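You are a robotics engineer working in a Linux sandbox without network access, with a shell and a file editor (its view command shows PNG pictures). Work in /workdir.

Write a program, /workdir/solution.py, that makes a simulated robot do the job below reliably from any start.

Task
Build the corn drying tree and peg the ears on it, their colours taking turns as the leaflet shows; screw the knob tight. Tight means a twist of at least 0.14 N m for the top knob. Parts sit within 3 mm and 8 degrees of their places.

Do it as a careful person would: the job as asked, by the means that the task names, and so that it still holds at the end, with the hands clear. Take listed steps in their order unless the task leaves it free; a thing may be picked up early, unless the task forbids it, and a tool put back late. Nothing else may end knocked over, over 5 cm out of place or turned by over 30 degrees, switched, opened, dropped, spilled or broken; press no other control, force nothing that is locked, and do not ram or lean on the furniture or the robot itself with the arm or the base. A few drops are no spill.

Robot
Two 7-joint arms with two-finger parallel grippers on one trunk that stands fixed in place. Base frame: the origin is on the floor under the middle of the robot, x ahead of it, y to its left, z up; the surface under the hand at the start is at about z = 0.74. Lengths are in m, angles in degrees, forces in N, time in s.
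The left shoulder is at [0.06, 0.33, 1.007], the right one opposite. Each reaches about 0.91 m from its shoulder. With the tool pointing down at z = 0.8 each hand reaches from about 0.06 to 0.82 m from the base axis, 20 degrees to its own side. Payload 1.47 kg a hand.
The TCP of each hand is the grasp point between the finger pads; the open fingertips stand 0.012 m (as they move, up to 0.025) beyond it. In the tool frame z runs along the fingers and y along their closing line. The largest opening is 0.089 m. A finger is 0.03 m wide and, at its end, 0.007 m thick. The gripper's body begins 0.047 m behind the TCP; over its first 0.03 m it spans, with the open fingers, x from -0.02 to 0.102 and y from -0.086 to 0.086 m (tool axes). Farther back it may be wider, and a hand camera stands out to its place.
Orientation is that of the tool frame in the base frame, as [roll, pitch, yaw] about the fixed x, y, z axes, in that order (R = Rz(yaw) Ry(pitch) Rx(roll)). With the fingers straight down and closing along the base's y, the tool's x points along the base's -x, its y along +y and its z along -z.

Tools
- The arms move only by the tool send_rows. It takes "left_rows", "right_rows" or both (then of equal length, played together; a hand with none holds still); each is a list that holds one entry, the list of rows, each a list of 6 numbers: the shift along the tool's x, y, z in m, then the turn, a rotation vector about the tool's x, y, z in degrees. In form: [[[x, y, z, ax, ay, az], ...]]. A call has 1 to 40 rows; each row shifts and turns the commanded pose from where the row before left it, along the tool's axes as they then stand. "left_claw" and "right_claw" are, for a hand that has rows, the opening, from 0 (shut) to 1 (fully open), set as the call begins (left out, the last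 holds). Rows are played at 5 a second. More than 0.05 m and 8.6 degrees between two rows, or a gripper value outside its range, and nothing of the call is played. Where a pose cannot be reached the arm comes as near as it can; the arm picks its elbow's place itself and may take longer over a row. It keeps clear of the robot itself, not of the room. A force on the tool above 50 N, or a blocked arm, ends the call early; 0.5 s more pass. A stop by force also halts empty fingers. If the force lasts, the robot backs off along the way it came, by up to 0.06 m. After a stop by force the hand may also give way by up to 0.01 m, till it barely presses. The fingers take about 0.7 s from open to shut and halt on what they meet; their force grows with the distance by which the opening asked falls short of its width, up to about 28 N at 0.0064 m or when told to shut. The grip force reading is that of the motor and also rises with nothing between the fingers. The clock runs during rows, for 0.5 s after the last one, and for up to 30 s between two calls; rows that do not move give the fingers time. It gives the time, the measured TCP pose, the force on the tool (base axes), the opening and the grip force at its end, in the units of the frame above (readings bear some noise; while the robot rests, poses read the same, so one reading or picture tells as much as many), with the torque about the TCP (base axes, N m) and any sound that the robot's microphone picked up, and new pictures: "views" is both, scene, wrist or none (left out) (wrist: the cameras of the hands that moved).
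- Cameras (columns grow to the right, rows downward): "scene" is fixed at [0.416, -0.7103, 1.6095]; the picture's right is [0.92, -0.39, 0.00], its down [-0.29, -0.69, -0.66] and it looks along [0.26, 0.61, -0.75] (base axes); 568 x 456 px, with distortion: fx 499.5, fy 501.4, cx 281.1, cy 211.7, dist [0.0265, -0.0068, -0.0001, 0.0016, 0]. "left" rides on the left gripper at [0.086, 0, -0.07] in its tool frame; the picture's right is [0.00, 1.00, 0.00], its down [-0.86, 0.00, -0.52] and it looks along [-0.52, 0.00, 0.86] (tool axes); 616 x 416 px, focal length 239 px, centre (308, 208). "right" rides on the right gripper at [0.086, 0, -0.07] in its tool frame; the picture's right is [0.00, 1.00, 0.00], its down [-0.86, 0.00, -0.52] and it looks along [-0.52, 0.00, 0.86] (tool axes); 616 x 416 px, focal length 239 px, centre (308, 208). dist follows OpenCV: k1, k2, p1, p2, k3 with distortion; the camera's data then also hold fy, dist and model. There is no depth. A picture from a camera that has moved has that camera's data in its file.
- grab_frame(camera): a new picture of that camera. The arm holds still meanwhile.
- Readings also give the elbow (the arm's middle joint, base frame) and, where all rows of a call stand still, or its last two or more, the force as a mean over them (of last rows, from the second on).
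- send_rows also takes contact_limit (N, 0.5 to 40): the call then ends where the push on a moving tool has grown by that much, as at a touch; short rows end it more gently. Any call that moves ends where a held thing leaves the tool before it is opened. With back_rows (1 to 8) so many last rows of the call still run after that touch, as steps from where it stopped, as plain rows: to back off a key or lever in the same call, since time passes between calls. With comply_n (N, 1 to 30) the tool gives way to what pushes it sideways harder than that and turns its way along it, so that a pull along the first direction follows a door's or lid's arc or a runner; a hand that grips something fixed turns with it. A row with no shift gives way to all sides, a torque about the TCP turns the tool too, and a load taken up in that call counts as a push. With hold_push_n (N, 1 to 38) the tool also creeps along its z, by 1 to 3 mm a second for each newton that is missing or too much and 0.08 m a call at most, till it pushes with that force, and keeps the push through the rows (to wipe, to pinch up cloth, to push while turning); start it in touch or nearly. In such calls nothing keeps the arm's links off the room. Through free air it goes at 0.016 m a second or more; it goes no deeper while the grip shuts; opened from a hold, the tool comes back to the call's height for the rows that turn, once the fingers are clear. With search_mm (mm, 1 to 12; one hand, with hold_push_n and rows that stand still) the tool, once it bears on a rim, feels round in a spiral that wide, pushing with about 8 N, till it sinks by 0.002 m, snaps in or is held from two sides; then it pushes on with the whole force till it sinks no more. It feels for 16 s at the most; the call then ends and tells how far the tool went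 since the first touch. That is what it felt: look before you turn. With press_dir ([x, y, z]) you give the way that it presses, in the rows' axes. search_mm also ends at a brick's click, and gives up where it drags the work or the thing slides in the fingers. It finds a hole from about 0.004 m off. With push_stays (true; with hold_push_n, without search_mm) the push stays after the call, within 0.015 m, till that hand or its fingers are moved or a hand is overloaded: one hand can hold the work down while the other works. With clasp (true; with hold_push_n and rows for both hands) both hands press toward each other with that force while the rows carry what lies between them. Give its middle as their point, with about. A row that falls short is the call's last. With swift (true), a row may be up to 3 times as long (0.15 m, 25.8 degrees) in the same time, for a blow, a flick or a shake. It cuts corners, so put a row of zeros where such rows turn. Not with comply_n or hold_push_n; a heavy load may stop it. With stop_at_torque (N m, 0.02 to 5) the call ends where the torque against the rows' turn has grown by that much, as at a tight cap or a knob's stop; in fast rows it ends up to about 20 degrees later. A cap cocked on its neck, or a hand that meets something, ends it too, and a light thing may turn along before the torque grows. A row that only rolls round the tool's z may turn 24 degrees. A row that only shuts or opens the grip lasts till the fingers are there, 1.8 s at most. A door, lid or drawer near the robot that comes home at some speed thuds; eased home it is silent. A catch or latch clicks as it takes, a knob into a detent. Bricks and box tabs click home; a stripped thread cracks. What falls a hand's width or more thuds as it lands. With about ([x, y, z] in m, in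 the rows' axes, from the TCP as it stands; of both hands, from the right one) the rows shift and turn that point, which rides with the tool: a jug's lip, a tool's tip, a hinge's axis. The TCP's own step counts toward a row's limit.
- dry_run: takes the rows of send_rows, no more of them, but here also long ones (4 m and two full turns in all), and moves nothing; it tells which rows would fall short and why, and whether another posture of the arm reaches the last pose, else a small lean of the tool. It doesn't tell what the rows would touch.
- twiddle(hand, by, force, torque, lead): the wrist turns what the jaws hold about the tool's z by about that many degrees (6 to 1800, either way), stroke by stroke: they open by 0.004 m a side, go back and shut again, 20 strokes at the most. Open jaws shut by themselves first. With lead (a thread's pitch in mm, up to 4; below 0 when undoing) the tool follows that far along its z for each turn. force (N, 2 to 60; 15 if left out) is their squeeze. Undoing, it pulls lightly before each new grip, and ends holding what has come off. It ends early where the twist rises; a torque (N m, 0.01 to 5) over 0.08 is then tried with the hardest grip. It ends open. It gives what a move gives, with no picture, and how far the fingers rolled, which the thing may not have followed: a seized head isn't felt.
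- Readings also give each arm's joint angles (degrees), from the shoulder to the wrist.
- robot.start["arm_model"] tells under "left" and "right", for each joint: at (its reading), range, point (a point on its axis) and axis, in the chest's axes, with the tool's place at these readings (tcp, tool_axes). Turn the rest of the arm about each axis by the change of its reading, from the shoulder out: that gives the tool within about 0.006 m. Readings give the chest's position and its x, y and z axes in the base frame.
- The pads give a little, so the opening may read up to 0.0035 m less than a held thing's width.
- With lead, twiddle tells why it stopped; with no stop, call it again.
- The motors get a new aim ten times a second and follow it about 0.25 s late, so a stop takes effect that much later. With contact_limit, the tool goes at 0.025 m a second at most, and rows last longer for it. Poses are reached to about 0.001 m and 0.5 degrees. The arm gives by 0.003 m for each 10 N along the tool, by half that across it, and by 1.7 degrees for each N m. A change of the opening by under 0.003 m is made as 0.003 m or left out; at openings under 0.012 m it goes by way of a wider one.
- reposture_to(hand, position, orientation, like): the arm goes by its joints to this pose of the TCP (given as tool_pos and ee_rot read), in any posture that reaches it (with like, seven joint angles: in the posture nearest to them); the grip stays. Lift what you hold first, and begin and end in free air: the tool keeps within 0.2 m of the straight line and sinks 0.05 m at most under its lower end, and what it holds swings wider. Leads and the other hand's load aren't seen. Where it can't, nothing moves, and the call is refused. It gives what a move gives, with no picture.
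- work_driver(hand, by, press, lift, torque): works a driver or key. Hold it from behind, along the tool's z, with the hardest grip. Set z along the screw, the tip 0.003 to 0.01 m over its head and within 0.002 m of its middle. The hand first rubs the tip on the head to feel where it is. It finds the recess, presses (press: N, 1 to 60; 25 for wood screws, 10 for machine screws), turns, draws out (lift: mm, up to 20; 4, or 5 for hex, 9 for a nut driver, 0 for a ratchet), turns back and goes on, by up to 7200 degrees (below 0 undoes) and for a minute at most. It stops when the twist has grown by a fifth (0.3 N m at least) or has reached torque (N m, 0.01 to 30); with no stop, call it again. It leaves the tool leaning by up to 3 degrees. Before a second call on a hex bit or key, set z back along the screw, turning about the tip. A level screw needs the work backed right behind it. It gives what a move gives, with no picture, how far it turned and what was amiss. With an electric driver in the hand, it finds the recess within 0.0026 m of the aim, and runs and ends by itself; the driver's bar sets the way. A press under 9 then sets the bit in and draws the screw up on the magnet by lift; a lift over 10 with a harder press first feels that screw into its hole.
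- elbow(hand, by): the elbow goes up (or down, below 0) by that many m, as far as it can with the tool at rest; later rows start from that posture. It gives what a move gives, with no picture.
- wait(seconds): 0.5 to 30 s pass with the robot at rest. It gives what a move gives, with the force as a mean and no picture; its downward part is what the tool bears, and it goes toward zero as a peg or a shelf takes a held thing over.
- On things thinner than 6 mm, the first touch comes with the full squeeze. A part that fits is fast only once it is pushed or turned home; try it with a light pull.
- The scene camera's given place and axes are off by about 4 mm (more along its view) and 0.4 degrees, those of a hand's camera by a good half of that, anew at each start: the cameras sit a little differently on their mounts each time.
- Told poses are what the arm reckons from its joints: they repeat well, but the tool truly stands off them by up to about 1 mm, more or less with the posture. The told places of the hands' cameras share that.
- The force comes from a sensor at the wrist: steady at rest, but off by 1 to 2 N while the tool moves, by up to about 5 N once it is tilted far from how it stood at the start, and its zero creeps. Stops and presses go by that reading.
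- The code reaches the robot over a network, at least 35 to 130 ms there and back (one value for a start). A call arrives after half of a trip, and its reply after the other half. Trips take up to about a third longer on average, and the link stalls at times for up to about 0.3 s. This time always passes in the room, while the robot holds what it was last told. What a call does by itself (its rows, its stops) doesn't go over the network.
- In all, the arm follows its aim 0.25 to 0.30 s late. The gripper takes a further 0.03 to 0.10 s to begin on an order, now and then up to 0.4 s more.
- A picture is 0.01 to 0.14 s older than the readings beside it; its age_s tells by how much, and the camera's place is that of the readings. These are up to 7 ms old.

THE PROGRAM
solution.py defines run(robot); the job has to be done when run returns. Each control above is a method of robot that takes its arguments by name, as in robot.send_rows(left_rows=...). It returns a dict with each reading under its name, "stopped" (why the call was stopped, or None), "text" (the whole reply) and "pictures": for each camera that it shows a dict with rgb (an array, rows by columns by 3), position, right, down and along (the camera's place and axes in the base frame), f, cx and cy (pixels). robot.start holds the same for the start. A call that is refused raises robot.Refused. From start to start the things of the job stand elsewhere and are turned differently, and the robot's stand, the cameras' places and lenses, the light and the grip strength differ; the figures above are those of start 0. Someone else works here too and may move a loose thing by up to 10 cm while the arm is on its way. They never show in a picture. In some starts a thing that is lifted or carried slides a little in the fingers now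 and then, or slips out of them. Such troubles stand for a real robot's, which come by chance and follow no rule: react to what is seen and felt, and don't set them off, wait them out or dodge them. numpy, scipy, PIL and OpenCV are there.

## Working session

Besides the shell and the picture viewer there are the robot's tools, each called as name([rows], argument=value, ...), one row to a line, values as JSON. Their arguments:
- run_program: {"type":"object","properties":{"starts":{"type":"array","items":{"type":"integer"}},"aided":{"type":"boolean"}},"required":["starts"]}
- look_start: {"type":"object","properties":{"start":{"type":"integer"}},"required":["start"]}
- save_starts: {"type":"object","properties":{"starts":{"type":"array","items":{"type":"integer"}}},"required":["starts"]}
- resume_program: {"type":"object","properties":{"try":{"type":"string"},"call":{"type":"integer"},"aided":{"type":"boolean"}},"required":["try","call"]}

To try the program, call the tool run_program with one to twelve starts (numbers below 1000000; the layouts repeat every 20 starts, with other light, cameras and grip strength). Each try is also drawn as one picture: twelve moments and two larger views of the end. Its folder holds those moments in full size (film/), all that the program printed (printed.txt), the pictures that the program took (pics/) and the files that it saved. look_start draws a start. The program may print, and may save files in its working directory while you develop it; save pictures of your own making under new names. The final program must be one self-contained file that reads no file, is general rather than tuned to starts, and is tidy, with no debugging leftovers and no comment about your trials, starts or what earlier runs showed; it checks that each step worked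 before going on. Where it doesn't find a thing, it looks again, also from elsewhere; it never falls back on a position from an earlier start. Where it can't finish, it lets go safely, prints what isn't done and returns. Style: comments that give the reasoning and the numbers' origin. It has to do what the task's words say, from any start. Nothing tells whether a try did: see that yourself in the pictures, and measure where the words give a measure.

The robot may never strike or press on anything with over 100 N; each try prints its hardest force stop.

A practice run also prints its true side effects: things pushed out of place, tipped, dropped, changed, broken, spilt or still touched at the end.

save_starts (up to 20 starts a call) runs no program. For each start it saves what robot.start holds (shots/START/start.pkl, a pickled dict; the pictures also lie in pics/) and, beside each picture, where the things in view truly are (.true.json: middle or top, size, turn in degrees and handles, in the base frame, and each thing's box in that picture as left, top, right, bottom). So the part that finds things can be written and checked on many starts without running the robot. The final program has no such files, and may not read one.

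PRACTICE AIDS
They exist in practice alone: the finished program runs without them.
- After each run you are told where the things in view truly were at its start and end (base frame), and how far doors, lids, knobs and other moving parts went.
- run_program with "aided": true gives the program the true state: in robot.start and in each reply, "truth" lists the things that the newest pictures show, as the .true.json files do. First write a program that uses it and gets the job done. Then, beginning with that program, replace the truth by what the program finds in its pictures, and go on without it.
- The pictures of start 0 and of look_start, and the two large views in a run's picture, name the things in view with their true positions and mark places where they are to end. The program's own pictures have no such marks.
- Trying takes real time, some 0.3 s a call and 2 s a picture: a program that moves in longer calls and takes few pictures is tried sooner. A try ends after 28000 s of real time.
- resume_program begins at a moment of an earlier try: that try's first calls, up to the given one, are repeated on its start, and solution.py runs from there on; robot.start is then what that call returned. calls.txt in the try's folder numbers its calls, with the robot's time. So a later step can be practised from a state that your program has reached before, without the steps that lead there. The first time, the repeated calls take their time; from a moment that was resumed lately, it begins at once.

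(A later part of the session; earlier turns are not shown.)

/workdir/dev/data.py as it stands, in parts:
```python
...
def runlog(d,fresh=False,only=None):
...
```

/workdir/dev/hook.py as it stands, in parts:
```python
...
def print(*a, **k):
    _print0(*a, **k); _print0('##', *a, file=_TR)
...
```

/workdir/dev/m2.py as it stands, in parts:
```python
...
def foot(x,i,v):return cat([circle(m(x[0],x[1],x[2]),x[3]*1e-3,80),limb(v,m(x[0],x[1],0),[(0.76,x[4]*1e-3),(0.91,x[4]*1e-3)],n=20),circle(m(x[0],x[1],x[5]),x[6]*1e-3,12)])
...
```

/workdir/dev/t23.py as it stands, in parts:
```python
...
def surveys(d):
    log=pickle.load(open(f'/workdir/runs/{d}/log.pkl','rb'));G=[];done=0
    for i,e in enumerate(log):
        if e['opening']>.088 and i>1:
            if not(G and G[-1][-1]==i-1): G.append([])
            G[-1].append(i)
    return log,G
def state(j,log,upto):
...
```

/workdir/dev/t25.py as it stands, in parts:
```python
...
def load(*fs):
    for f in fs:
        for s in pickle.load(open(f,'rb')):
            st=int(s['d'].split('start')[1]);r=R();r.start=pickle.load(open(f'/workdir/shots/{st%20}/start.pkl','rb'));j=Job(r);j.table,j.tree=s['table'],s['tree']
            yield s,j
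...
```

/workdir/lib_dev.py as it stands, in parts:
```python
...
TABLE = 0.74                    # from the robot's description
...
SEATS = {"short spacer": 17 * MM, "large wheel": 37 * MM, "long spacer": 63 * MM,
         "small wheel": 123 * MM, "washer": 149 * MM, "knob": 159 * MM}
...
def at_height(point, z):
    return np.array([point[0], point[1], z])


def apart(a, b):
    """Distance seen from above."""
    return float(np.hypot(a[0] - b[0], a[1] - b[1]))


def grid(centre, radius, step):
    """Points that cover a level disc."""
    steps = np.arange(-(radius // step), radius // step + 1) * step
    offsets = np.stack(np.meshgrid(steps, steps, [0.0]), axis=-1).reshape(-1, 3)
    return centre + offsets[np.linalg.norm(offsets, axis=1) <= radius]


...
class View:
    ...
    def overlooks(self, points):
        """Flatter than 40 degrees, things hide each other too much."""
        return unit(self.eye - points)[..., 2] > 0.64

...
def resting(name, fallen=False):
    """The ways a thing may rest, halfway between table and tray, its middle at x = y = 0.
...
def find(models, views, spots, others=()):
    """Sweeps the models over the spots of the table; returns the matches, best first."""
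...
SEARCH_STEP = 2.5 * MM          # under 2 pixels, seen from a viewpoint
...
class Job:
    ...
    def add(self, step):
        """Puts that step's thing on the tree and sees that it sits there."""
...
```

```bash
cd /workdir && cat src/40_arm.py src/50_plan.py
```

```text
# ---------------------------------------------------------------------------
# Arms
# ---------------------------------------------------------------------------
# Link lengths from robot.start["arm_model"]: shoulder to elbow, elbow to wrist,
# and the wrist's distance from the tool's axis and behind the TCP.
UPPER_ARM, FOREARM, WRIST_ASIDE, WRIST_BEHIND = 0.2977, 0.3512, 0.076, 0.247
STILL = [0.0] * 6
# A tilt adds reach. The wide ones serve for fallen things, which a quarter turn stands up.
TILTS, WIDE_TILTS = (0, 12, 24, 34), (-32, -20, -10, 0, 12, 24, 34, 46, 58)
# Where each hand waits. Drawn farther back, the left arm swings its elbow out to the wall.
REST = {"left": np.array([0.46, 0.35, 1.03]), "right": np.array([0.34, -0.36, 1.03])}
ELBOW_UP = [0, -20, 0, 120, 0, 80, 0]       # joint angles, roughly, with the hand at rest


class Arm:
    """One arm with its hand and camera. Poses are (place, heading, tilt)."""

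    def __init__(self, robot, side):
        self.robot, self.side = robot, side
        self.sign, self.other = (1, "right") if side == "left" else (-1, "left")
        self.shoulder = (np.array(robot.start["chest position"])
                         + robot.start["arm_model"][side]["point"][0])
        self.mount = np.zeros(3)
        self.bias = np.zeros(3)     # from the told TCP to the one that the pictures go by
        self.view, self.load, self.stuck = None, None, False
        self._read(robot.start)
        calibrate(self.view)
        self.aim, self.aim_axes = self.place, self.axes

    def _read(self, reply):
        told = np.array(reply[f"{self.side}_tool_pos"])
        self.reply = reply
        self.axes = Rotation.from_euler("xyz", reply[f"{self.side}_ee_rot"], degrees=True).as_matrix()
        self.force = np.array(reply[f"{self.side}_force"])
        self.torque = np.array(reply[f"{self.side}_torque"])
        self.opening = reply[f"{self.side}_gripper_width"]
        self.joints = np.array(reply[f"{self.side}_joint angles"])
        if self.side in reply["pictures"]:
            self.view = View(reply["pictures"][self.side], self.opening, self.mount)
            self.bias = self.view.tool_place - told
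        self.place = told + self.bias
        self.tilt = float(np.degrees(np.arctan2(self.axes[2, 0], -self.axes[2, 2])))
        # The last joint tells which full turn the heading is in, so that later
        # turns go the way round on which that joint has room.
        rough = self.outward(self.place) + self.sign * self.joints[6]
        self.heading = rough + wrap(bearing(self.axes[:, 1]) + 90 - rough)

    def outward(self, place):
        return bearing(place - self.shoulder)

    def posture(self, place, heading, tilt):
        """With the elbow up: the wrist's distance from the shoulder, its bend, and
        the last joint's turn from its middle."""
        axes = tool_axes(heading, tilt)
        fingers = axes[:, 2]
        forearm = level(self.outward(place))
        for _ in range(4):
            aside = unit(forearm - (forearm @ fingers) * fingers)
            wrist = place - WRIST_BEHIND * fingers - WRIST_ASIDE * aside - self.shoulder
            span = np.linalg.norm(wrist)
            cosine = (span ** 2 + FOREARM ** 2 - UPPER_ARM ** 2) / (2 * span * FOREARM)
            # The forearm's roll axis lies 0.222 rad under the line from elbow to wrist.
            pitch = np.arcsin(wrist[2] / span) - np.arccos(min(cosine, 1.0)) - 0.222
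            forearm = np.cos(pitch) * level(bearing(wrist)) + np.sin(pitch) * UP
        return (span, np.degrees(np.arccos(np.clip(forearm @ fingers, -1, 1))),
                bearing(aside @ axes))

    def reaches(self, place, heading, tilt):
        """The arm stretches to 0.649 m, the last joint turns 175 degrees either way, a
        wrist that passes through straight may come out flipped, and each hand takes up
        0.1 m around its axis. Tilted farther, the hand would hang under its fingertips."""
        if not -40 < tilt < 66:
            return False
        span, bend, roll = self.posture(place, heading, tilt)
        wrist = place - WRIST_BEHIND * tool_axes(heading, tilt)[:, 2]
        room = min(apart(point, REST[self.other]) for point in (place, wrist))
        return 0.17 < span < 0.636 and bend > 20 and abs(roll) < 150 and room > 0.21

    def eased(self, place, heading, tilt):
        """The pose with the least tilt that this place allows. The hand swings about in
        such poses only: tilted far, its wrist could pass through straight."""
        if -5 < tilt < 28:
            return place, heading, tilt
        within = [less for less in TILTS if self.posture(place, heading, less)[0] < 0.62]
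        return place, heading, min(within, default=tilt)

    def play(self, rows, opening=None, look=False, **options):
        """Plays rows; returns whether they ran to their end."""
        stopped = None
        for first in range(0, len(rows), 40):
            batch = [[float(value) for value in row] for row in rows[first:first + 40]]
            call = {f"{self.side}_rows": [batch], **options}
            if opening is not None:
                call[f"{self.side}_claw"] = float(np.clip(opening / FULL_OPENING, 0, 1))
            if look and first + 40 >= len(rows):
                call["views"] = "wrist"
            self._read(self.robot.send_rows(**call))
            for row in batch:
                self.aim = self.aim + self.aim_axes @ row[:3]
                self.aim_axes = self.aim_axes @ turn(row[3:])
            stopped = self.reply["stopped"]
            if stopped:
                break
        # Rows count from the commanded pose, which the tool misses by some 0.4 mm
        # at random. So the reckoned aim is only eased toward the reading, unless
        # the robot has set it anew at a stop.
        miss = Rotation.from_matrix(self.axes @ self.aim_axes.T).as_rotvec(degrees=True)
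        short = np.linalg.norm(self.place - self.aim) > 4 * MM or np.linalg.norm(miss) > 2.5
        share = 1.0 if stopped or short else 0.3
        self.aim = self.aim + share * (self.place - self.aim)
        self.aim_axes = turn(share * miss) @ self.aim_axes
        return not (stopped or short)

    def rows_through(self, poses, step):
        """Straight legs through the poses, with a pause at each corner so that the
        lagging arm doesn't cut it."""
        rows, place, axes = [], self.aim, self.aim_axes
        start = np.r_[place, self.heading, self.tilt]
        for pose in poses:
            end = np.r_[pose]
            count = 1 + int(max(np.linalg.norm((end - start)[:3]) / step,
                                np.linalg.norm((end - start)[3:]) / 7.8))
            if rows and count > 1:
                rows.append(STILL)
            for values in np.linspace(start, end, count + 1)[1:]:
                next_axes = tool_axes(*values[3:])
                rows.append([*(values[:3] - place) @ axes,
                             *Rotation.from_matrix(axes.T @ next_axes).as_rotvec(degrees=True)])
                place, axes = values[:3], next_axes
            start = end
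        return rows

    def move(self, *poses, step=0.04, **options):
        """Goes through free air. A miss is made good once: a load may have left the
        commanded pose elsewhere than reckoned."""
        for way in (poses, poses[-1:]):
            if self.play(self.rows_through(way, step) + [STILL], **options):
                return
            if self.reply["stopped"]:
                raise Trouble(f"the {self.side} hand was stopped: {self.reply['stopped']}")
        self.stuck = True
        raise Trouble(f"the {self.side} hand fell short of its aim")

    def feel(self, *poses, limit=4, step=5 * MM):
        """Goes slowly and stops at a push of `limit` N; returns whether it got there."""
        return self.play(self.rows_through(poses, step), contact_limit=limit)

    def reach_down(self, high, low, shift):
        """From the high pose to the low one, both put right by the shift; returns by how
        much it stopped short."""
        self.feel((high[0] + shift - 5 * MM * UP, *high[1:]), (low[0] + shift, *low[1:]))
        return self.place[2] - (low[0] + shift)[2]

    def shifted(self, shift):
        return self.aim + shift, self.heading, self.tilt

    def set_opening(self, opening, look=False):
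        self.play([STILL], opening, look)

    def command(self, control, **arguments):
        """One of the robot's own routines, after which rows count from where it ended."""
        self._read(getattr(self.robot, control)(hand=self.side, **arguments))
        self.aim, self.aim_axes = self.place, self.axes

    def keep_elbow_up(self):
        """Left to itself the elbow wanders sideways, toward the wall or over the table."""
        pitch, roll = np.radians(self.joints[1:3])
        if abs(np.sin(pitch) * np.sin(roll)) > 0.35:    # its hinge is 20 degrees off level
            self.command("elbow", by=0.25)

    def untwist(self):
        """The shoulder or the wrist may have flipped over, which brings joints near their
        stops. Undoing that swings the hand, so it is done high up."""
        if self.stuck or self.joints[5] < 0 or abs(self.joints[2]) > 100 or abs(self.joints[4]) > 140:
            high = REST[self.side] + 0.07 * UP
            self.feel(self.shifted((high - self.aim) * UP), limit=10)
            self.command("reposture_to", position=high.tolist(), orientation=[180, 0, 0], like=ELBOW_UP)
            self.stuck = False

    def grip(self, thing):
        self.set_opening(0)
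        # The pads give by up to 3.5 mm, and an ear is slimmer toward its tip.
        if not -5 * MM < self.opening - 2 * thing.radius < 3 * MM:
            self.set_opening(opening_for(thing))
            raise Trouble(f"the fingers did not close on the {thing.name}")
        closing = self.axes[:, 1]   # the pads have centred it on this line, and squared it up
        squaring = turn(np.degrees(thing.axis @ closing) * np.cross(closing, thing.axis))
        centring = closing * ((self.place - thing.middle) @ closing)
        self.load = Load(thing.moved(centring, squaring, thing.middle), self.place, self.axes)

    def release(self):
        """Opens the fingers; returns the thing as it then stands."""
        thing, self.load = self.load.at(self.place, self.axes), None
        self.set_opening(opening_for(thing))
        return thing

    def drag(self, shift):
        """Draws the load along its floor and lets go of it."""
        self.feel(self.shifted(MM * UP), self.shifted(shift + MM * UP), limit=8)
        return self.release()

    def check_grip(self):
        if self.opening < self.load.thing.radius:
            raise Trouble(f"the {self.load.thing.name} slipped out of the fingers")

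    def find_load(self):
        """Finds in the last picture how the thing sits in the fingers now."""
        self.check_grip()
        held = follow(self.load.at(self.view.tool_place, self.view.tool_axes), self.view)
        if held.score > FOUND:
            self.load = Load(held, self.view.tool_place, self.view.tool_axes)
        return held

    def lower(self, target, pose):
        """Feels the load down its pin to the pose; returns whether it can be let go."""
        place, heading, tilt = pose
        axis, home = UP, place
        if target.pin:
            axis, home = target.seat.axis, self.load.pose_for(target.seat, heading)[0]
        over_pin = self.feel((home + (target.pin + 7 * MM) * axis, heading, tilt))
        # Aim past the seat, to feel it: a loose wheel first tips by up to 10 mm.
        past = 0 if place[2] > home[2] + MM else 12 * MM
        gap, threaded, searched = np.inf, False, False
        for _ in range(6 if over_pin else 0):
            # Once on the rod, a bore binds with some 3 N for each 0.5 mm that the hand is off.
            self.feel(self.shifted(-((self.aim - place) @ axis + past) * axis),
                      limit=7 if threaded and target.on_rod else 3, step=2.5 * MM)
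            self.check_grip()
            before, gap = gap, (self.place - place) @ axis
            threaded = (self.place - home) @ axis < target.pin - 10 * MM
            if gap < (5.5 * MM if searched or not target.pin else 2.5 * MM):
                return True
            if before - gap < 2 * MM:
                if threaded or not target.pin:
                    break
                # Caught on the pin's tip, where more push would only swivel it in the fingers.
                self.play([STILL] * 4, hold_push_n=3, search_mm=3.5,
                          press_dir=(-axis @ self.aim_axes).tolist())
                self.aim, searched = self.place, True
        self.check_grip()
        return threaded         # then it finds its own way down


# ---------------------------------------------------------------------------
# Choosing grips and ways
# ---------------------------------------------------------------------------
OVER_ALL = TABLE + 80 * MM      # clears whatever stands loose on the table or a tray
# Fingertips over an upright thing's underside: over the ear tray's 10 mm pegs, a
# wheel's spokes, and the tray's rim where the thing is tall enough.
TIP_HEIGHTS = {"ear": 13 * MM, "short spacer": 4 * MM, "long spacer": 17 * MM, "washer": 1.5 * MM,
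               "knob": 7.5 * MM, "large wheel": 10 * MM, "small wheel": 10 * MM}


@dataclass
class Load:
    """A thing in the fingers, as it stood with the tool at `place` and `axes`."""
    thing: Thing
    place: np.ndarray
    axes: np.ndarray

    def at(self, place, axes):
        return self.thing.moved(place - self.place, axes @ self.axes.T, self.place)

    def pose_for(self, seat, heading):
        """The tool pose that brings the thing into the seat."""
        x, _, z = self.thing.axis @ self.axes
        tilt = wrap(bearing([-z, x]) - bearing([seat.axis[2], seat.axis @ level(heading)]))
        offset = (self.thing.base - self.place) @ self.axes
        return seat.base - tool_axes(heading, tilt) @ offset, heading, tilt


@dataclass
class Target:
    """Where a thing is to go: its `seat`, and the length of rod or peg above that."""
    seat: Thing
    pin: float = 0.0

    @property
    def on_rod(self):
        return self.pin > 0 and self.seat.kind != "ear"

    def poses(self, load, heading):
        """The pose from which the camera sees the pin's tip, and the pose to let go in.
        That is higher than the seat where the hand would meet the rod or the table."""
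        place, heading, tilt = load.pose_for(self.seat, heading)
        if self.on_rod:
            tip = ring(at_height(self.seat.base, ROD_TOP), UP, 4 * MM, 8)
            early = lift_needed((place, heading, tilt), opening_for(self.seat), tip, 2 * MM)
            over = self.pin + 28 * MM
        else:
            early = max(least_height(tilt, self.seat.extent[0] + MM) - place[2], 0)
            over = early + 75 * MM
        return (place + over * UP, heading, tilt), (place + early * UP, heading, tilt)


def opening_for(thing):
    """No wider than need be: the small parts' tray is only 54 mm wide inside."""
    return 2 * thing.radius + 10 * MM


def beside(points, place):
    """Leaves out the points of a rod or peg at that place, and of what is on it: the
    hand is meant to come close to those."""
    return points[np.hypot(*(points - place).T[:2]) > 20 * MM]


def lift_needed(pose, opening, points, margin, load=None):
    """How far the hand and its load would have to rise to be over all the points
    that lie under them, or within `margin` of that. 0 if they are clear."""
    place, axes = pose[0], tool_axes(*pose[1:])
    lift = 0.0
    if load:
        held = load.at(place, axes)
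        own = held.surface
        under = (np.hypot(*(points - held.middle).T[:2])
                 < np.hypot(*(own - held.middle).T[:2]).max() + margin)
        lift = (np.max(points[under, 2] + margin, initial=OVER_ALL)
                - min(held.base[2], own[:, 2].min()))
    points = (points - place) @ axes
    points = points[(np.abs(points[:, 1]) < 0.11) & (np.abs(points[:, 0]) < 0.25)]
    # Where the plumb line through each point enters and leaves each box of the hand.
    faces = ((hand_boxes(opening) + [[-margin], [margin]])[:, :, :, None] - points.T)
    faces /= axes[2][:, None] + 1e-9
    enters, leaves = faces.min(axis=1).max(axis=1), faces.max(axis=1).min(axis=1)
    return max(lift, np.max(-enters[enters < leaves], initial=0.0))


def easiest(arm, choices, opening, points):
    """Of (extra cost, high pose, low pose), the choice with the most room for the hand
    and the easiest posture, as (cost, high pose, low pose); None if there is none."""
    possible = []
    for extra, high, low in choices:
        if arm.reaches(*low) and arm.reaches(*high):
            span, bend, roll = arm.posture(*high)
            strain = (roll / 110) ** 2 + max(span - 0.6, 0) / 0.04 + max(35 - bend, 0) / 20
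            possible.append((extra + strain + abs(low[2]) / 100, high, low))
    chosen = None
    for cost, high, low in sorted(possible, key=lambda choice: choice[0]):
        for margin in (12 * MM, 8 * MM, 5 * MM, 3 * MM, 1.5 * MM):
            total = cost + 6 * MM / margin
            if chosen and total >= chosen[0]:
                break
            if lift_needed(low, opening, points, margin) <= 0:
                chosen = total, high, low
    return chosen


def headings_at(arm, place, step, first=0.0):
    """Headings `first` + n * `step`, within the full turn that the wrist has there."""
    outward = arm.outward(place)
    return outward + wrap(first + np.arange(0, 360, step) - outward)


def grasps(arm, thing, tilt):
    """Ways to take the thing with that tilt, as (high pose, low pose)."""
    bottom, top = thing.extent
    if thing.lying:
        tips, headings = 4 * MM, headings_at(arm, thing.middle, 180, bearing(thing.axis))
    else:                       # a hub has twelve flats, the first 15 degrees off a spoke
        step = {"small wheel": 30, "large wheel": 15}.get(thing.kind, 10)
        tips, headings = TIP_HEIGHTS[thing.kind], headings_at(arm, thing.middle, step, thing.yaw + 15)
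    for heading in headings:
        if thing.lying:         # so far along it that it can be stood down in this grip
            place = thing.base + thing.axis * min(thing.height / 2 + 7 * MM, 30 * MM)
        else:                   # at the middle of the pads, 8 mm beyond the TCP
            place = thing.middle - 8 * MM * tool_axes(heading, tilt)[:, 2]
        yield [(at_height(place, least_height(tilt, floor)), heading, tilt)
               for floor in (max(OVER_ALL, top + 12 * MM), bottom + tips)]


def placing(arm, load, target, points):
    """The easiest way to bring the load to the target."""
    seat, step, first = target.seat, 10, 0.0
    if seat.kind == "small wheel" and target.on_rod:
        # The leaflet lines a spoke up with a yellow ear's; that recurs every 30 degrees.
        step, first = 30, bearing(load.axes[:, 1]) + 90 + seat.yaw - load.thing.yaw
    if seat.lying:
        step, first = 180, bearing(seat.axis)
    if target.pin:
        points = beside(points, seat.base)
    choices = [(0.0, *target.poses(load, heading))
               for heading in headings_at(arm, seat.base, step, first)]
    return easiest(arm, choices, opening_for(seat), points)


def way_over(poses, opening, points, load):
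    """The lowest way along the poses that keeps 12 mm from all the points."""
    way, bends = [np.r_[poses[0]]], set()
    for end in (np.r_[pose] for pose in poses[1:]):
        count = int(max(apart(way[-1], end) / (10 * MM), np.linalg.norm((end - way[-1])[3:]) / 5))
        if (end != way[-1]).any():
            way += list(np.linspace(way[-1], end, count + 2)[1:])
            bends.add(len(way) - 1)
    way, corners = np.array(way), []
    for index, values in enumerate(way):
        values[2] = max(values[2], OVER_ALL + finger_drop(values[4]))
        values[2] += lift_needed((values[:3], *values[3:]), opening, points, 12 * MM, load)
        # Like a string drawn over the heights: corners that lie under it drop out.
        while len(corners) > 1 and way[corners[-1], 2] < 0.5 * MM + np.interp(
                corners[-1], [corners[-2], index], way[[corners[-2], index], 2]):
            corners.pop()
        corners.append(index)
    way[:, 2] = np.interp(range(len(way)), corners, way[corners, 2])
    return [(values[:3], *values[3:]) for values in way[sorted(bends.union(corners))]] + poses[-1:]
```

```bash
cd /workdir && cat build.sh && ls dev runs | head -120 && cat dev/t32.py dev/t29.py dev/data.py dev/drop.py
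```

```text
#!/bin/sh
# ./build.sh [final]
cat src/*.py > lib_dev.py
if [ "$1" = final ]; then cat src/*.py > solution.py; else cat src/*.py $1 dev/hook.py > solution.py; fi
python3 -m py_compile solution.py && wc -l solution.py
dev:
around.sh
at.py
cache
data.py
drop.py
e1.py
e2.py
e3.py
e4.py
e5.py
ed.py
f.sh
f1.py
hook.py
m1.py
m2.py
m3.py
m4.py
m5.py
mont.py
show.py
solution_010.py
src_010
src_012
t1.py
t10.py
t11.py
t12.py
t13.py
t14.py
t15.py
t16.py
t17.py
t18.py
t19.py
t2.py
t20.py
t21.py
t22.py
t23.py
t24.py
t25.py
t26.py
t27.py
t28.py
t29.py
t3.py
t30.py
t31.py
t32.py
t4.py
t5.py
t6.py
t7.py
t8.py
t9.py
tr.sh
vlib.py
xf.npy
xlib.py

runs:
002_start0
003_start0
004_start0
005_start0
006_start23
006_start27
006_start29
006_start36
007_start0
007_start23
007_start27
007_start29
008_start0
008_start21
008_start22
008_start24
008_start25
008_start26
008_start28
008_start30
008_start31
008_start36
008_start37
008_start39
009_start24
010_start32
010_start33
010_start34
010_start35
010_start38
010_start42
010_start43
010_start47
010_start49
010_start51
010_start56
010_start59
011_start60
011_start61
011_start63
011_start65
011_start68
011_start69
011_start74
011_start77
012_start80
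012_start81
012_start82
012_start83
012_start84
012_start85
012_start86
012_start87
012_start88
012_start90
013_start100
013_start102
from t25 import *
for r in (106,115,111):
    d=f'013_start{r}';log,G=surveys(d);(_,j),=load(f'cache/{r%20:02d}.pkl');j.dir='/workdir/runs/'+d;L=open(j.dir+'/trace.txt').read()
    i0=int(re.search(r'w88.* PIC(\d+) ',L[L.rindex('## DROP'):])[1]);i=int(re.search(r'w88.* PIC(\d+) ',L[L.index('slide_foot/feel'):])[1])
    state(j,log,i0);V=[v for v in runlog(d,only=range(i,i+6)) if v];c=np.array([t['centre'] for v in V for t in v.e['truth'] if 'foot' in t['name']][0]);c[2]=.74
    V=[v for v in V if v.overlooks(c)];f=Thing('foot',c);print(r,c,len(j.tree.done),[(x.base,round(x.score,2)) for x in find(resting('foot'),V,grid(j.tree.foot.base,.16,SEARCH_STEP))],support(f,V,[v.clear for v in V]),support(f,V,[v.clear for v in V],alike_enough=0))
    t0=time.time();print(j.tree.locate(V,[]),j.tree.foot.base,[(round(w.yaw),round(w.score,2)) for w in j.tree.wheels.values()],round(time.time()-t0))
# offline: replay the first survey after each drop; list the dropped thing's fit and the plan for it
from t23 import *
import copy
class Go(Exception):pass
def slide(j,h,out):
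    def travel(a,p,*_,**k): raise Go(f'{a.side[0]} h{p[1]:.0f} t{p[2]}')
    j.travel=travel
    try: return Job.slide_foot(j,h)
    except Go as e: s=j.better_place(h);out.append(f'slide{(s-j.tree.foot.base)[:2]} {e};');j.tree.shift_to(s);return True
def planned(j,name):
    j=copy.copy(j);j.table=copy.deepcopy(j.table);out=[];step=next(s for s in STEPS if name_of(s)==name and s not in j.tree.done);t0=time.time()
    j.pick=lambda a,th,hi,lo:(out.append(f'{a.side[0]} h{lo[1]:.0f} t{lo[2]}'),j.table.loose.remove(th))
    j.set_down=lambda a,h:(out.append(f"{'bed' if h.seat.lying else 'stand'}{h.seat.middle[:2].round(2)}"),j.table.loose.append(h.seat))
    j.tree=copy.deepcopy(j.tree);j.slide_foot=lambda h=():slide(j,h,out)
    def put(*a): raise Trouble('OK')
    j.put=put
    try: j.add(step)
    except Trouble as e: out.append('OK' if 'OK' in str(e) else f'FAIL {j.better_place([t for t in j.table.loose if t.name==name])}')
    return ' '.join(out)+f' {time.time()-t0:.0f}s'
if __name__=='__main__':
  for d in sys.argv[1:]:
    log,G=surveys(d);j=job(d);j.dir='/workdir/runs/'+d;L=open(j.dir+'/trace.txt').read()
    for m in re.finditer(r'## DROP (.*?) \[',L):
        n=re.search(r'look_around.* PIC(\d+) ',L[m.end():]) or re.search(r'w88.* PIC(\d+) ',L[m.end():]);i=int(n[1]);name=m[1]
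        V=[v for v in runlog(d,only=range(i,i+6)) if v];state(j,log,i);step=next(s for s in STEPS if name_of(s)==name and s not in j.tree.done)
        if j.tree.confirm(step,V): print('  ',i,name,'seated');continue
        t0=time.time();ok=j.table.take_stock(V,j.tree,name);x=min([t for t in j.table.loose if t.name==name],key=lambda t:t.score,default=None)
        T=[(t['centre'],t['tilt']) for t in alltruth(V) if NAMES.get(t['name'])==name]
        print('  ',i,name,T,'all' if ok else 'short',f'{time.time()-t0:.0f}s',x and f'{x.middle} lean{x.lean:.0f} s{x.score:.2f} r{apart(x.middle,j.tree.foot.base):.3f} '+planned(j,name),flush=True)
import sys,pickle,json,glob,os,time
sys.path.insert(0,'/workdir');sys.path.insert(0,'/workdir/dev')
os.system(f'cat /workdir/src/*.py > /tmp/lib{os.getpid()}; cmp -s /tmp/lib{os.getpid()} /workdir/lib_dev.py || cp /tmp/lib{os.getpid()} /workdir/lib_dev.py; rm /tmp/lib{os.getpid()}')
from lib_dev import *
import lib_dev
from PIL import Image
from mont import mont
np.set_printoptions(precision=3,suppress=True,linewidth=200)
def shot(n):
    s=pickle.load(open(f'/workdir/shots/{n}/start.pkl','rb'));out={};truth={}
    for f in glob.glob(f'/workdir/shots/{n}/pics/*.true.json'):
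        j=json.load(open(f))
        for t in (j['things'] if isinstance(j,dict) else j): truth[t['name']]=t
    for side in('left','right'):
        v=View(s['pictures'][side],s[side+'_gripper_width'],np.zeros(3));v.rgb=np.array(s['pictures'][side]['rgb']);v.side=side;out[side]=v
    return out,truth
def runlog(d,fresh=False,only=None):
    d=d if os.path.isdir(d) else sorted(glob.glob('/workdir/runs/'+d))[-1]
    log=pickle.load(open(d+'/log.pkl','rb'));files={s:sorted(glob.glob(f'{d}/pics/*_{s}.png'),key=lambda f:int(os.path.basename(f).split('_')[0])) for s in('left','right')}
    mounts={s:np.zeros(3) for s in files};views=[]
    for i,e in enumerate(log):
        f=files[e['side']].pop(0)
        if only is not None and i not in only: views.append(None);continue
        rgb=np.array(Image.open(f).convert('RGB'))
        v=View({**e['pic'],'rgb':rgb},e['opening'],mounts[e['side']] if fresh else e['mount'][:3]);v.rgb=rgb;v.side=e['side'];v.e=e;v.index=i;v.file=f;views.append(v)
    return views
def draw(v,things,s=1,col=(0,255,255),im=None,text=True):
    im=cv2.resize(v.rgb,None,fx=s,fy=s,interpolation=cv2.INTER_CUBIC) if im is None else im
    for t in things:
        e=edges_of(t,v) if isinstance(t,Thing) else t
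        p=(v.project(e[:,0])+0.5)*s-0.5
        for q in p:
            x,y=int(round(q[0])),int(round(q[1]))
            if 0<=x<im.shape[1] and 0<=y<im.shape[0]: im[y:y+(2 if s>=3 else 1),x:x+(2 if s>=3 else 1)]=col
        if text and isinstance(t,Thing) and np.abs(p).max()<1e4: cv2.putText(im,f'{t.name[:3]}{t.score:.2f}'.replace('0.','.'),tuple(int(a) for a in p.max(0)),0,0.35,col,1)
    return im
NAMES={'drying tree foot':'foot','short spacer':'short spacer','long spacer':'long spacer','large peg wheel':'large wheel','small peg wheel':'small wheel','brass collar':'washer','top knob':'knob'}
def tothing(t):
    n=t['name'];b=np.array([*t['centre'][:2],t['foot_top_z'][0]])
    if 'corn ear' in n: return Thing('ear',b,colour=n.split()[0])
    if n in NAMES: return Thing(NAMES[n],b,yaw=t['yaw'])
def truths(lst):
    out=[]
    for t in lst:
        x=tothing(t)
        if x and not any(o.kind==x.kind and apart(o.base,x.base)<0.005 for o in out): out.append(x)
    return out
def shottruth(n):
    l=[]
    for f in glob.glob(f'/workdir/shots/{n}/pics/*.true.json'):
        j=json.load(open(f));l+=(j['things'] if isinstance(j,dict) else j)
    return truths(l)


# ---- dev: open the fingers on the way, to practise the recovery ----
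_move0 = Arm.move; _rng = []; _dropped = Counter()
P_DROP = {'short spacer': .45, 'long spacer': 0, 'washer': .5, 'knob': .9, 'large wheel': .3, 'small wheel': .3}
SKIP_EARS = False
def _move1(s, *poses, step=0.04, **o):
    import sys
    if not _rng: _rng.append(np.random.default_rng(int(abs(s.robot.start['left_tool_pos'][0]) * 1e4)))
    r = _rng[0]; f = sys._getframe(1); names = []
    while f: names.append(f.f_code.co_name); f = f.f_back
    if s.load and names[0] == 'go' and 'set_down' not in names and apart(s.place, poses[-1][0]) > 0.05 \
            and _dropped[s.load.thing.name] < 1:
        _dropped[s.load.thing.name] += 1
        if r.random() < P_DROP.get(s.load.thing.kind, 0):
            rows = s.rows_through(poses, step); k = r.integers(3, min(len(rows), 11) + 1)
            s.play(rows[:k]); s.play(rows[k:k + 2] + [STILL], s.opening + 4 * MM); print('DROP', s.load.thing.name, s.place.round(2), s.reply['time']); s.set_opening(0)
            raise Trouble('dev')
    return _move0(s, *poses, step=step, **o)
Arm.move = _move1
TRIES = 4
if SKIP_EARS:
    _insist0 = Job.insist
    Job.insist = lambda s, step: step[1] is not None or _insist0(s, step)
```

```bash
cd /workdir && ./build.sh final && cd dev && cat t23.py t25.py hook.py && sed -i 's/w88/w8[89]/g' t32.py t29.py && grep -n "DROP\|slide_foot/feel\|Mishap" ../runs/013_start106/trace.txt | cut -c1-200 | head -30
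```

```text
1682 solution.py
# offline: replay each survey of a drop run; compare fallen things with the truth; plan the recovery
from t8 import *
import re
def alltruth(V):
    out=[]
    for v in V:
        for t in v.e['truth'] or []:
            if not any(o['name']==t['name'] and apart(o['centre'],t['centre'])<.004 for o in out): out.append(t)
    return out
def surveys(d):
    log=pickle.load(open(f'/workdir/runs/{d}/log.pkl','rb'));G=[];done=0
    for i,e in enumerate(log):
        if e['opening']>.088 and i>1:
            if not(G and G[-1][-1]==i-1): G.append([])
            G[-1].append(i)
    return log,G
def state(j,log,upto):
    j.tree.done=[];j.tree.wheels={};L=open(j.dir+'/trace.txt').read();L=L[:L.index(f' PIC{upto} ')]
    for m in re.finditer(r'fit (confirm|track) (.*?) \[(.*?)\] .* yaw(\S+) s(\S+)',L):
        if float(m[5])<.5: continue
        b=np.array([float(x) for x in m[3].split()])/1000;n=m[2]
        if n=='foot' or n in WHEELS: j.tree.shift_to(b)
        if n in WHEELS: j.tree.wheels[n]=Thing(n,b,yaw=float(m[4]))
        if m[1]=='confirm':
            c=[s for s in STEPS if name_of(s)==n and s not in j.tree.done and (s[1] is None or s[0] in j.tree.wheels)]
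            if c: j.tree.done.append(min(c,key=lambda s:apart(j.tree.target(s).seat.base,b)))
def tryplan(j,t):
    step=next(s for s in STEPS if name_of(s)==t.name and s not in j.tree.done);tg=j.tree.target(step);out=[];keep=list(j.table.loose)
    j.pick=lambda a,th,hi,lo:(out.append(f'{a.side[0]} h{lo[1]:.0f} t{lo[2]}'),j.table.loose.remove(th))
    j.set_down=lambda a,h:(out.append(f"{'bed' if h.seat.lying else 'stand'}{h.seat.middle[:2].round(2)}"),j.table.loose.append(h.seat))
    t0=time.time()
    try:
        for _ in range(3):
            if t.lean>UPRIGHT: j.bring_closer([t],tg);t=j.table.loose[-1]
    except Trouble as e: out.append(f'FAIL grips={len(j.grips(t))}')
    j.table.loose=keep
    return ' '.join(out)+f' {time.time()-t0:.0f}s'
if __name__=='__main__':
  for d in sys.argv[1:]:
    log,G=surveys(d);j=job(d);j.dir='/workdir/runs/'+d;known=[]
    for g in G[1:]:
        V=[v for v in runlog(d,only=g[:6]) if v];T=[t for t in alltruth(V) if t['tilt']>12 and not any(apart(k,t['centre'])<.004 for k in known)]
        if not T: continue
        state(j,log,g[0]);ok=j.table.take_stock(V,j.tree)
        for t in T:
            known.append(t['centre']);m=[x for x in j.table.loose if apart(x.middle,t['centre'])<.015]
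            print(' ',g[0],t['name'],t['centre'],t['tilt'],'all' if ok else 'short','->',*(f"d{((x.middle-t['centre'])*1000).round()} lean{x.lean:.0f} s{x.score:.2f} "+tryplan(j,x) for x in m),flush=True)
from t23 import *
def load(*fs):
    for f in fs:
        for s in pickle.load(open(f,'rb')):
            st=int(s['d'].split('start')[1]);r=R();r.start=pickle.load(open(f'/workdir/shots/{st%20}/start.pkl','rb'));j=Job(r);j.table,j.tree=s['table'],s['tree']
            yield s,j
if __name__=='__main__':
  for s,j in load(*sys.argv[1:]):
    if not s['m']: continue
    t=j.table.loose[s['m'][0]];why=Counter()
    for a in j.arms:
        for tilt in TILTS_FALLEN:
            for hi,lo in grasps(a,t,tilt):
                if not(a.reaches(*lo) and a.reaches(*hi)): why[a.side[0]+' reach']+=1;continue
                b=[o.name+('*' if o not in j.table.loose else '') for o in j.table.loose+j.tree.things() if o is not t and lift_needed(lo,opening_for(t),o.surface,1.5*MM)>0]
                why[a.side[0]+' '+','.join(sorted(set(b)))]+=1
    print(s['d'],s['g'][0],t.name,t.middle,f'dir{bearing(t.axis):.0f} from foot {apart(t.middle,j.tree.foot.base):.3f} at {bearing(t.middle-j.tree.foot.base):.0f}',len(j.tree.done),dict(why))


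# ---- dev logging ----
import pickle as _pk, sys as _sys, time as _tm
np.set_printoptions(precision=4, suppress=True, linewidth=200)
_LOG = []; _TR = open('trace.txt', 'w'); _T0 = _tm.time()
_read0 = Arm._read
def _who():
    f = _sys._getframe(2); n = []
    while f:
        if f.f_code.co_filename.endswith('solution.py') and f.f_code.co_name not in ('run', 'play', '<lambda>', '_read1'): n.append(f.f_code.co_name)
        f = f.f_back
    return '/'.join(n[::-1][-4:])
def _read1(s, reply):
    _read0(s, reply); who = _who(); pic = reply['pictures'].get(s.side); tag = ''
    if pic is not None:
        tag = 'PIC%d' % len(_LOG); s.view.index = len(_LOG)
        _LOG.append(dict(side=s.side, who=who, pic={k: v for k, v in pic.items() if k != 'rgb'}, opening=s.opening, mount=s.mount, time=reply['time'], truth=reply.get('truth'), fits=[]))
    extra = [l[:110] for l in reply['text'].split('\n') if not l.startswith(('time', 'left_', 'right_', 'chest', 'left joints', 'right joints'))]
    _TR.write(f"{reply['time']} {s.side[0]} {who} {(s.place*1000).round(1)} h{s.heading:.0f} t{s.tilt:.0f} w{s.opening*1000:.1f} F{s.force} Tz{s.torque[2]} q{s.joints.round().astype(int).tolist()} e{(np.array(reply[s.side+'_elbow'])*100).round().astype(int).tolist()} {tag} {' | '.join(extra)}\n"); _TR.flush()
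Arm._read = _read1
_print0 = print
def print(*a, **k):
    _print0(*a, **k); _print0('##', *a, file=_TR)
if 'settle' in globals():
    _settle0 = settle
    def settle(thing, views, *a, **k):
        r = _settle0(thing, views, *a, **k)
        if hasattr(views[-1], 'index'):
            _LOG[views[-1].index]['fits'].append((vars(replace(thing)), vars(replace(r))))
        _TR.write(f"      fit {_sys._getframe(1).f_code.co_name} {r.name} {(r.base*1000).round(1)} d{((r.base-thing.base)*1000).round(1)} ax{np.degrees(r.axis[:2]).round(1)} yaw{r.yaw:.1f} s{r.score:.2f} n{len(views)}\n")
        return r
_run0 = run
def run(robot):
    try: _run0(robot)
    finally:
        _pk.dump(_LOG, open('log.pkl', 'wb')); print('real', round(_tm.time() - _T0), 'cpu', round(_tm.process_time()), 'pics', len(_LOG)); _TR.flush()
54:## DROP large wheel [ 0.55 -0.06  0.96] 83.3
56:## Mishap: dev
236:## DROP small wheel [ 0.61 -0.17  0.91] 358.7
238:## Mishap: dev
285:## DROP washer [0.6  0.05 0.97] 429.6
287:## Mishap: dev
325:## DROP knob [0.6  0.05 0.97] 488.9
327:## Mishap: dev
391:575.0 r add/take/slide_foot/feel [605.4 -68.8 932.6] h1 t12 w7.7 F[-6.4 11.5  4.7] Tz-0.09 q[-4, 23, 36, 100, -23, 51, 41] e[22, -31, 126]  
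397:## Mishap: the foot did not come along
426:## Mishap: the tree is not to be seen
455:## Mishap: the tree is not to be seen
```

```bash
cd /workdir/dev && timeout 500 python3 t32.py 2>&1 | tail -20; sed -n 384,400p ../runs/013_start106/trace.txt | cut -c1-220
```

```text
106 [ 0.587 -0.054  0.74 ] 13 [] [0.142] [0.24]
False [0.599 0.049 0.74 ] [(48, 0.0), (9, 0.0)] 5
115 [ 0.593 -0.114  0.74 ] 13 [] [0.22] [0.288]
False [ 0.625 -0.066  0.74 ] [(24, 0.0), (6, 0.0)] 5
111 [ 0.583 -0.126  0.74 ] 13 [] [0.204] [0.282]
False [ 0.572 -0.119  0.74 ] [(43, 0.0), (1, 0.0)] 5
      fit place_exactly cream ear [604.6 208.3 744. ] d[ 0.6 -0.2  0. ] ax[0. 0.] yaw0.0 s0.94 n8
      fit place_exactly cream ear [493.8 335.6 744. ] d[ 0.3 -0.4  0. ] ax[0. 0.] yaw0.0 s0.91 n7
560.6 l rest/go/_move1/move [ 459.9  349.9 1030.1] h-0 t0 w89.0 F[0.7 0.4 0.6] Tz0.0 q[8, -15, -10, 122, -3, 73, -1] e[3, 34, 130]  
564.6 r travel/go/_move1/move [598.8  48.3 958.8] h-0 t12 w40.0 F[-0.4 -0.2  0.5] Tz0.0 q[14, 35, 33, 78, -29, 65, 52] e[25, -25, 122] PIC81 
      fit track small wheel [599.2  48.2 863.1] d[0.7 0.1 0.1] ax[0.2 0. ] yaw7.6 s0.86 n1
567.1 r take/slide_foot/reach_down/feel [599.9  48.1 928.2] h-0 t12 w40.0 F[-0.2 -0.1  0.5] Tz-0.01 q[13, 36, 34, 81, -31, 62, 54] e[26, -25, 122]  
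568.4 r add/take/slide_foot/set_opening [599.7  48.3 928. ] h-0 t12 w7.7 F[-0.3 -0.1  0.6] Tz-0.01 q[13, 36, 34, 81, -31, 62, 54] e[26, -25, 122]  
575.0 r add/take/slide_foot/feel [605.4 -68.8 932.6] h1 t12 w7.7 F[-6.4 11.5  4.7] Tz-0.09 q[-4, 23, 36, 100, -23, 51, 41] e[22, -31, 126]  
576.7 r add/take/slide_foot/set_opening [605.6 -69.  932.5] h1 t12 w40.0 F[-0.5 -0.1  0.3] Tz-0.01 q[-4, 23, 35, 100, -23, 51, 41] e[22, -31, 126]  
577.9 r slide_foot/withdraw/_move1/move [609.8 -80.6 956.6] h-0 t12 w40.0 F[-0.3  0.   0.2] Tz-0.01 q[-3, 22, 35, 97, -23, 56, 40] e[21, -31, 126] PIC82 
579.0 r slide_foot/withdraw/_move1/move [606.5 -68.9 961.5] h1 t12 w40.0 F[-0.4 -0.1  0.3] Tz-0.01 q[-3, 22, 35, 96, -22, 57, 40] e[21, -31, 126] PIC83 
      fit track small wheel [606.3 -69.3 863. ] d[ 0.8 -0.3 -0. ] ax[-0.4  1.2] yaw8.6 s0.37 n1
      fit track small wheel [605.7 -70.7 863. ] d[ 0.2 -1.7  0. ] ax[-1.2  3. ] yaw-7.4 s0.26 n1
## Mishap: the foot did not come along
582.2 r travel/go/_move1/move [ 539.8  -69.9 1029.8] h-0 t10 w89.0 F[-0.1  0.2  0.4] Tz-0.02 q[-6, 8, 39, 102, -11, 64, 36] e[14, -30, 129] PIC84 
585.1 r travel/go/_move1/move [ 661.  -300.4 1030.6] h-0 t20 w89.0 F[-0.6  0.   0.5] Tz-0.01 q[-20, 10, 26, 102, -8, 49, 8] e[16, -34, 129] PIC85 
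587.9 r travel/go/_move1/move [ 399.8 -280.5 1030.4] h-0 t5 w89.0 F[0.1 0.  0.1] Tz-0.02 q[-19, -34, 22, 136, 13, 71, -3] e[-5, -27, 128] PIC86 
```

```bash
cd /workdir; grep -l "no longer where\|not where it was" runs/0*/trace.txt | head -30; grep -h "no longer where\|not where it was" runs/0*/trace.txt | sort | uniq -c
```

```text
runs/008_start21/trace.txt
runs/008_start24/trace.txt
runs/008_start25/trace.txt
runs/008_start26/trace.txt
runs/008_start37/trace.txt
runs/011_start74/trace.txt
runs/011_start77/trace.txt
runs/012_start82/trace.txt
runs/012_start88/trace.txt
runs/012_start90/trace.txt
runs/013_start114/trace.txt
runs/013_start118/trace.txt
      1 ## Mishap: the cream ear is no longer where it was
      2 ## Mishap: the foot is no longer where it was
      4 ## Mishap: the knob is no longer where it was
      2 ## Mishap: the long spacer is no longer where it was
      6 ## Mishap: the purple ear is no longer where it was
      2 ## Mishap: the short spacer is no longer where it was
      1 ## Mishap: the washer is no longer where it was
```

```bash
cd /workdir/dev && cat > t33.py <<'E'
# offline: can the tree be refound by its top wheel in the later surveys?
from t25 import *
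for r in map(int,sys.argv[1:]):
    d=glob.glob(f'/workdir/runs/01?_start{r}')[0].split('/')[-1];log,G=surveys(d);(_,j),=load(f'cache/{r%20:02d}.pkl');j.dir='/workdir/runs/'+d;seen=set()
    for g in G[1:]:
        state(j,log,g[0]);n=len(j.tree.done)
        if n in seen or not j.tree.wheels: continue
        seen.add(n);V=[v for v in runlog(d,only=g[:6]) if v];c=j.tree.foot.base;V=[v for v in V if v.overlooks(c)]
        T=[t['centre'] for v in V for t in v.e['truth'] or [] if 'foot' in t['name']];c=np.array(T[0]) if T else c
        kind=list(j.tree.wheels)[-1];M=[replace(w,base=at_height(w.base,TABLE+SEATS[kind])) for w in resting(kind)];S=grid(j.tree.foot.base,.16,SEARCH_STEP);t0=time.time()
        print(r,n,len(V),'wheel',[(round(apart(x.base,c)*1000),round(float(x.score),2)) for x in find(M,V,S)[:3]],'foot',[(round(apart(x.base,c)*1000),round(float(x.score),2)) for x in find(resting('foot'),V,S)[:3]],round(time.time()-t0),flush=True)
E
nproc; for a in "100 102 103" "104 106 107" "108 110 111" "114 115 118"; do timeout 550 python3 t33.py $a > /tmp/o_${a// /_} 2>&1 & done; wait; cat /tmp/o_1*
```

```text
2
100 11 6 wheel [] foot [] 5
100 13 6 wheel [] foot [] 4
100 19 6 wheel [] foot [] 4
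102 13 6 wheel [(3, 0.38)] foot [] 3
103 13 6 wheel [] foot [] 3
104 11 6 wheel [(4, 0.34)] foot [] 7
104 12 6 wheel [(1, 0.54)] foot [] 5
106 11 6 wheel [] foot [] 6
106 12 6 wheel [(2, 0.76)] foot [] 3
106 13 6 wheel [] foot [] 2
108 13 6 wheel [] foot [] 5
110 13 6 wheel [] foot [] 4
111 13 6 wheel [] foot [] 5
114 13 6 wheel [] foot [] 5
115 11 6 wheel [(3, 0.36)] foot [(2, 0.33)] 7
115 13 6 wheel [] foot [] 5
118 13 5 wheel [] foot [] 3
```

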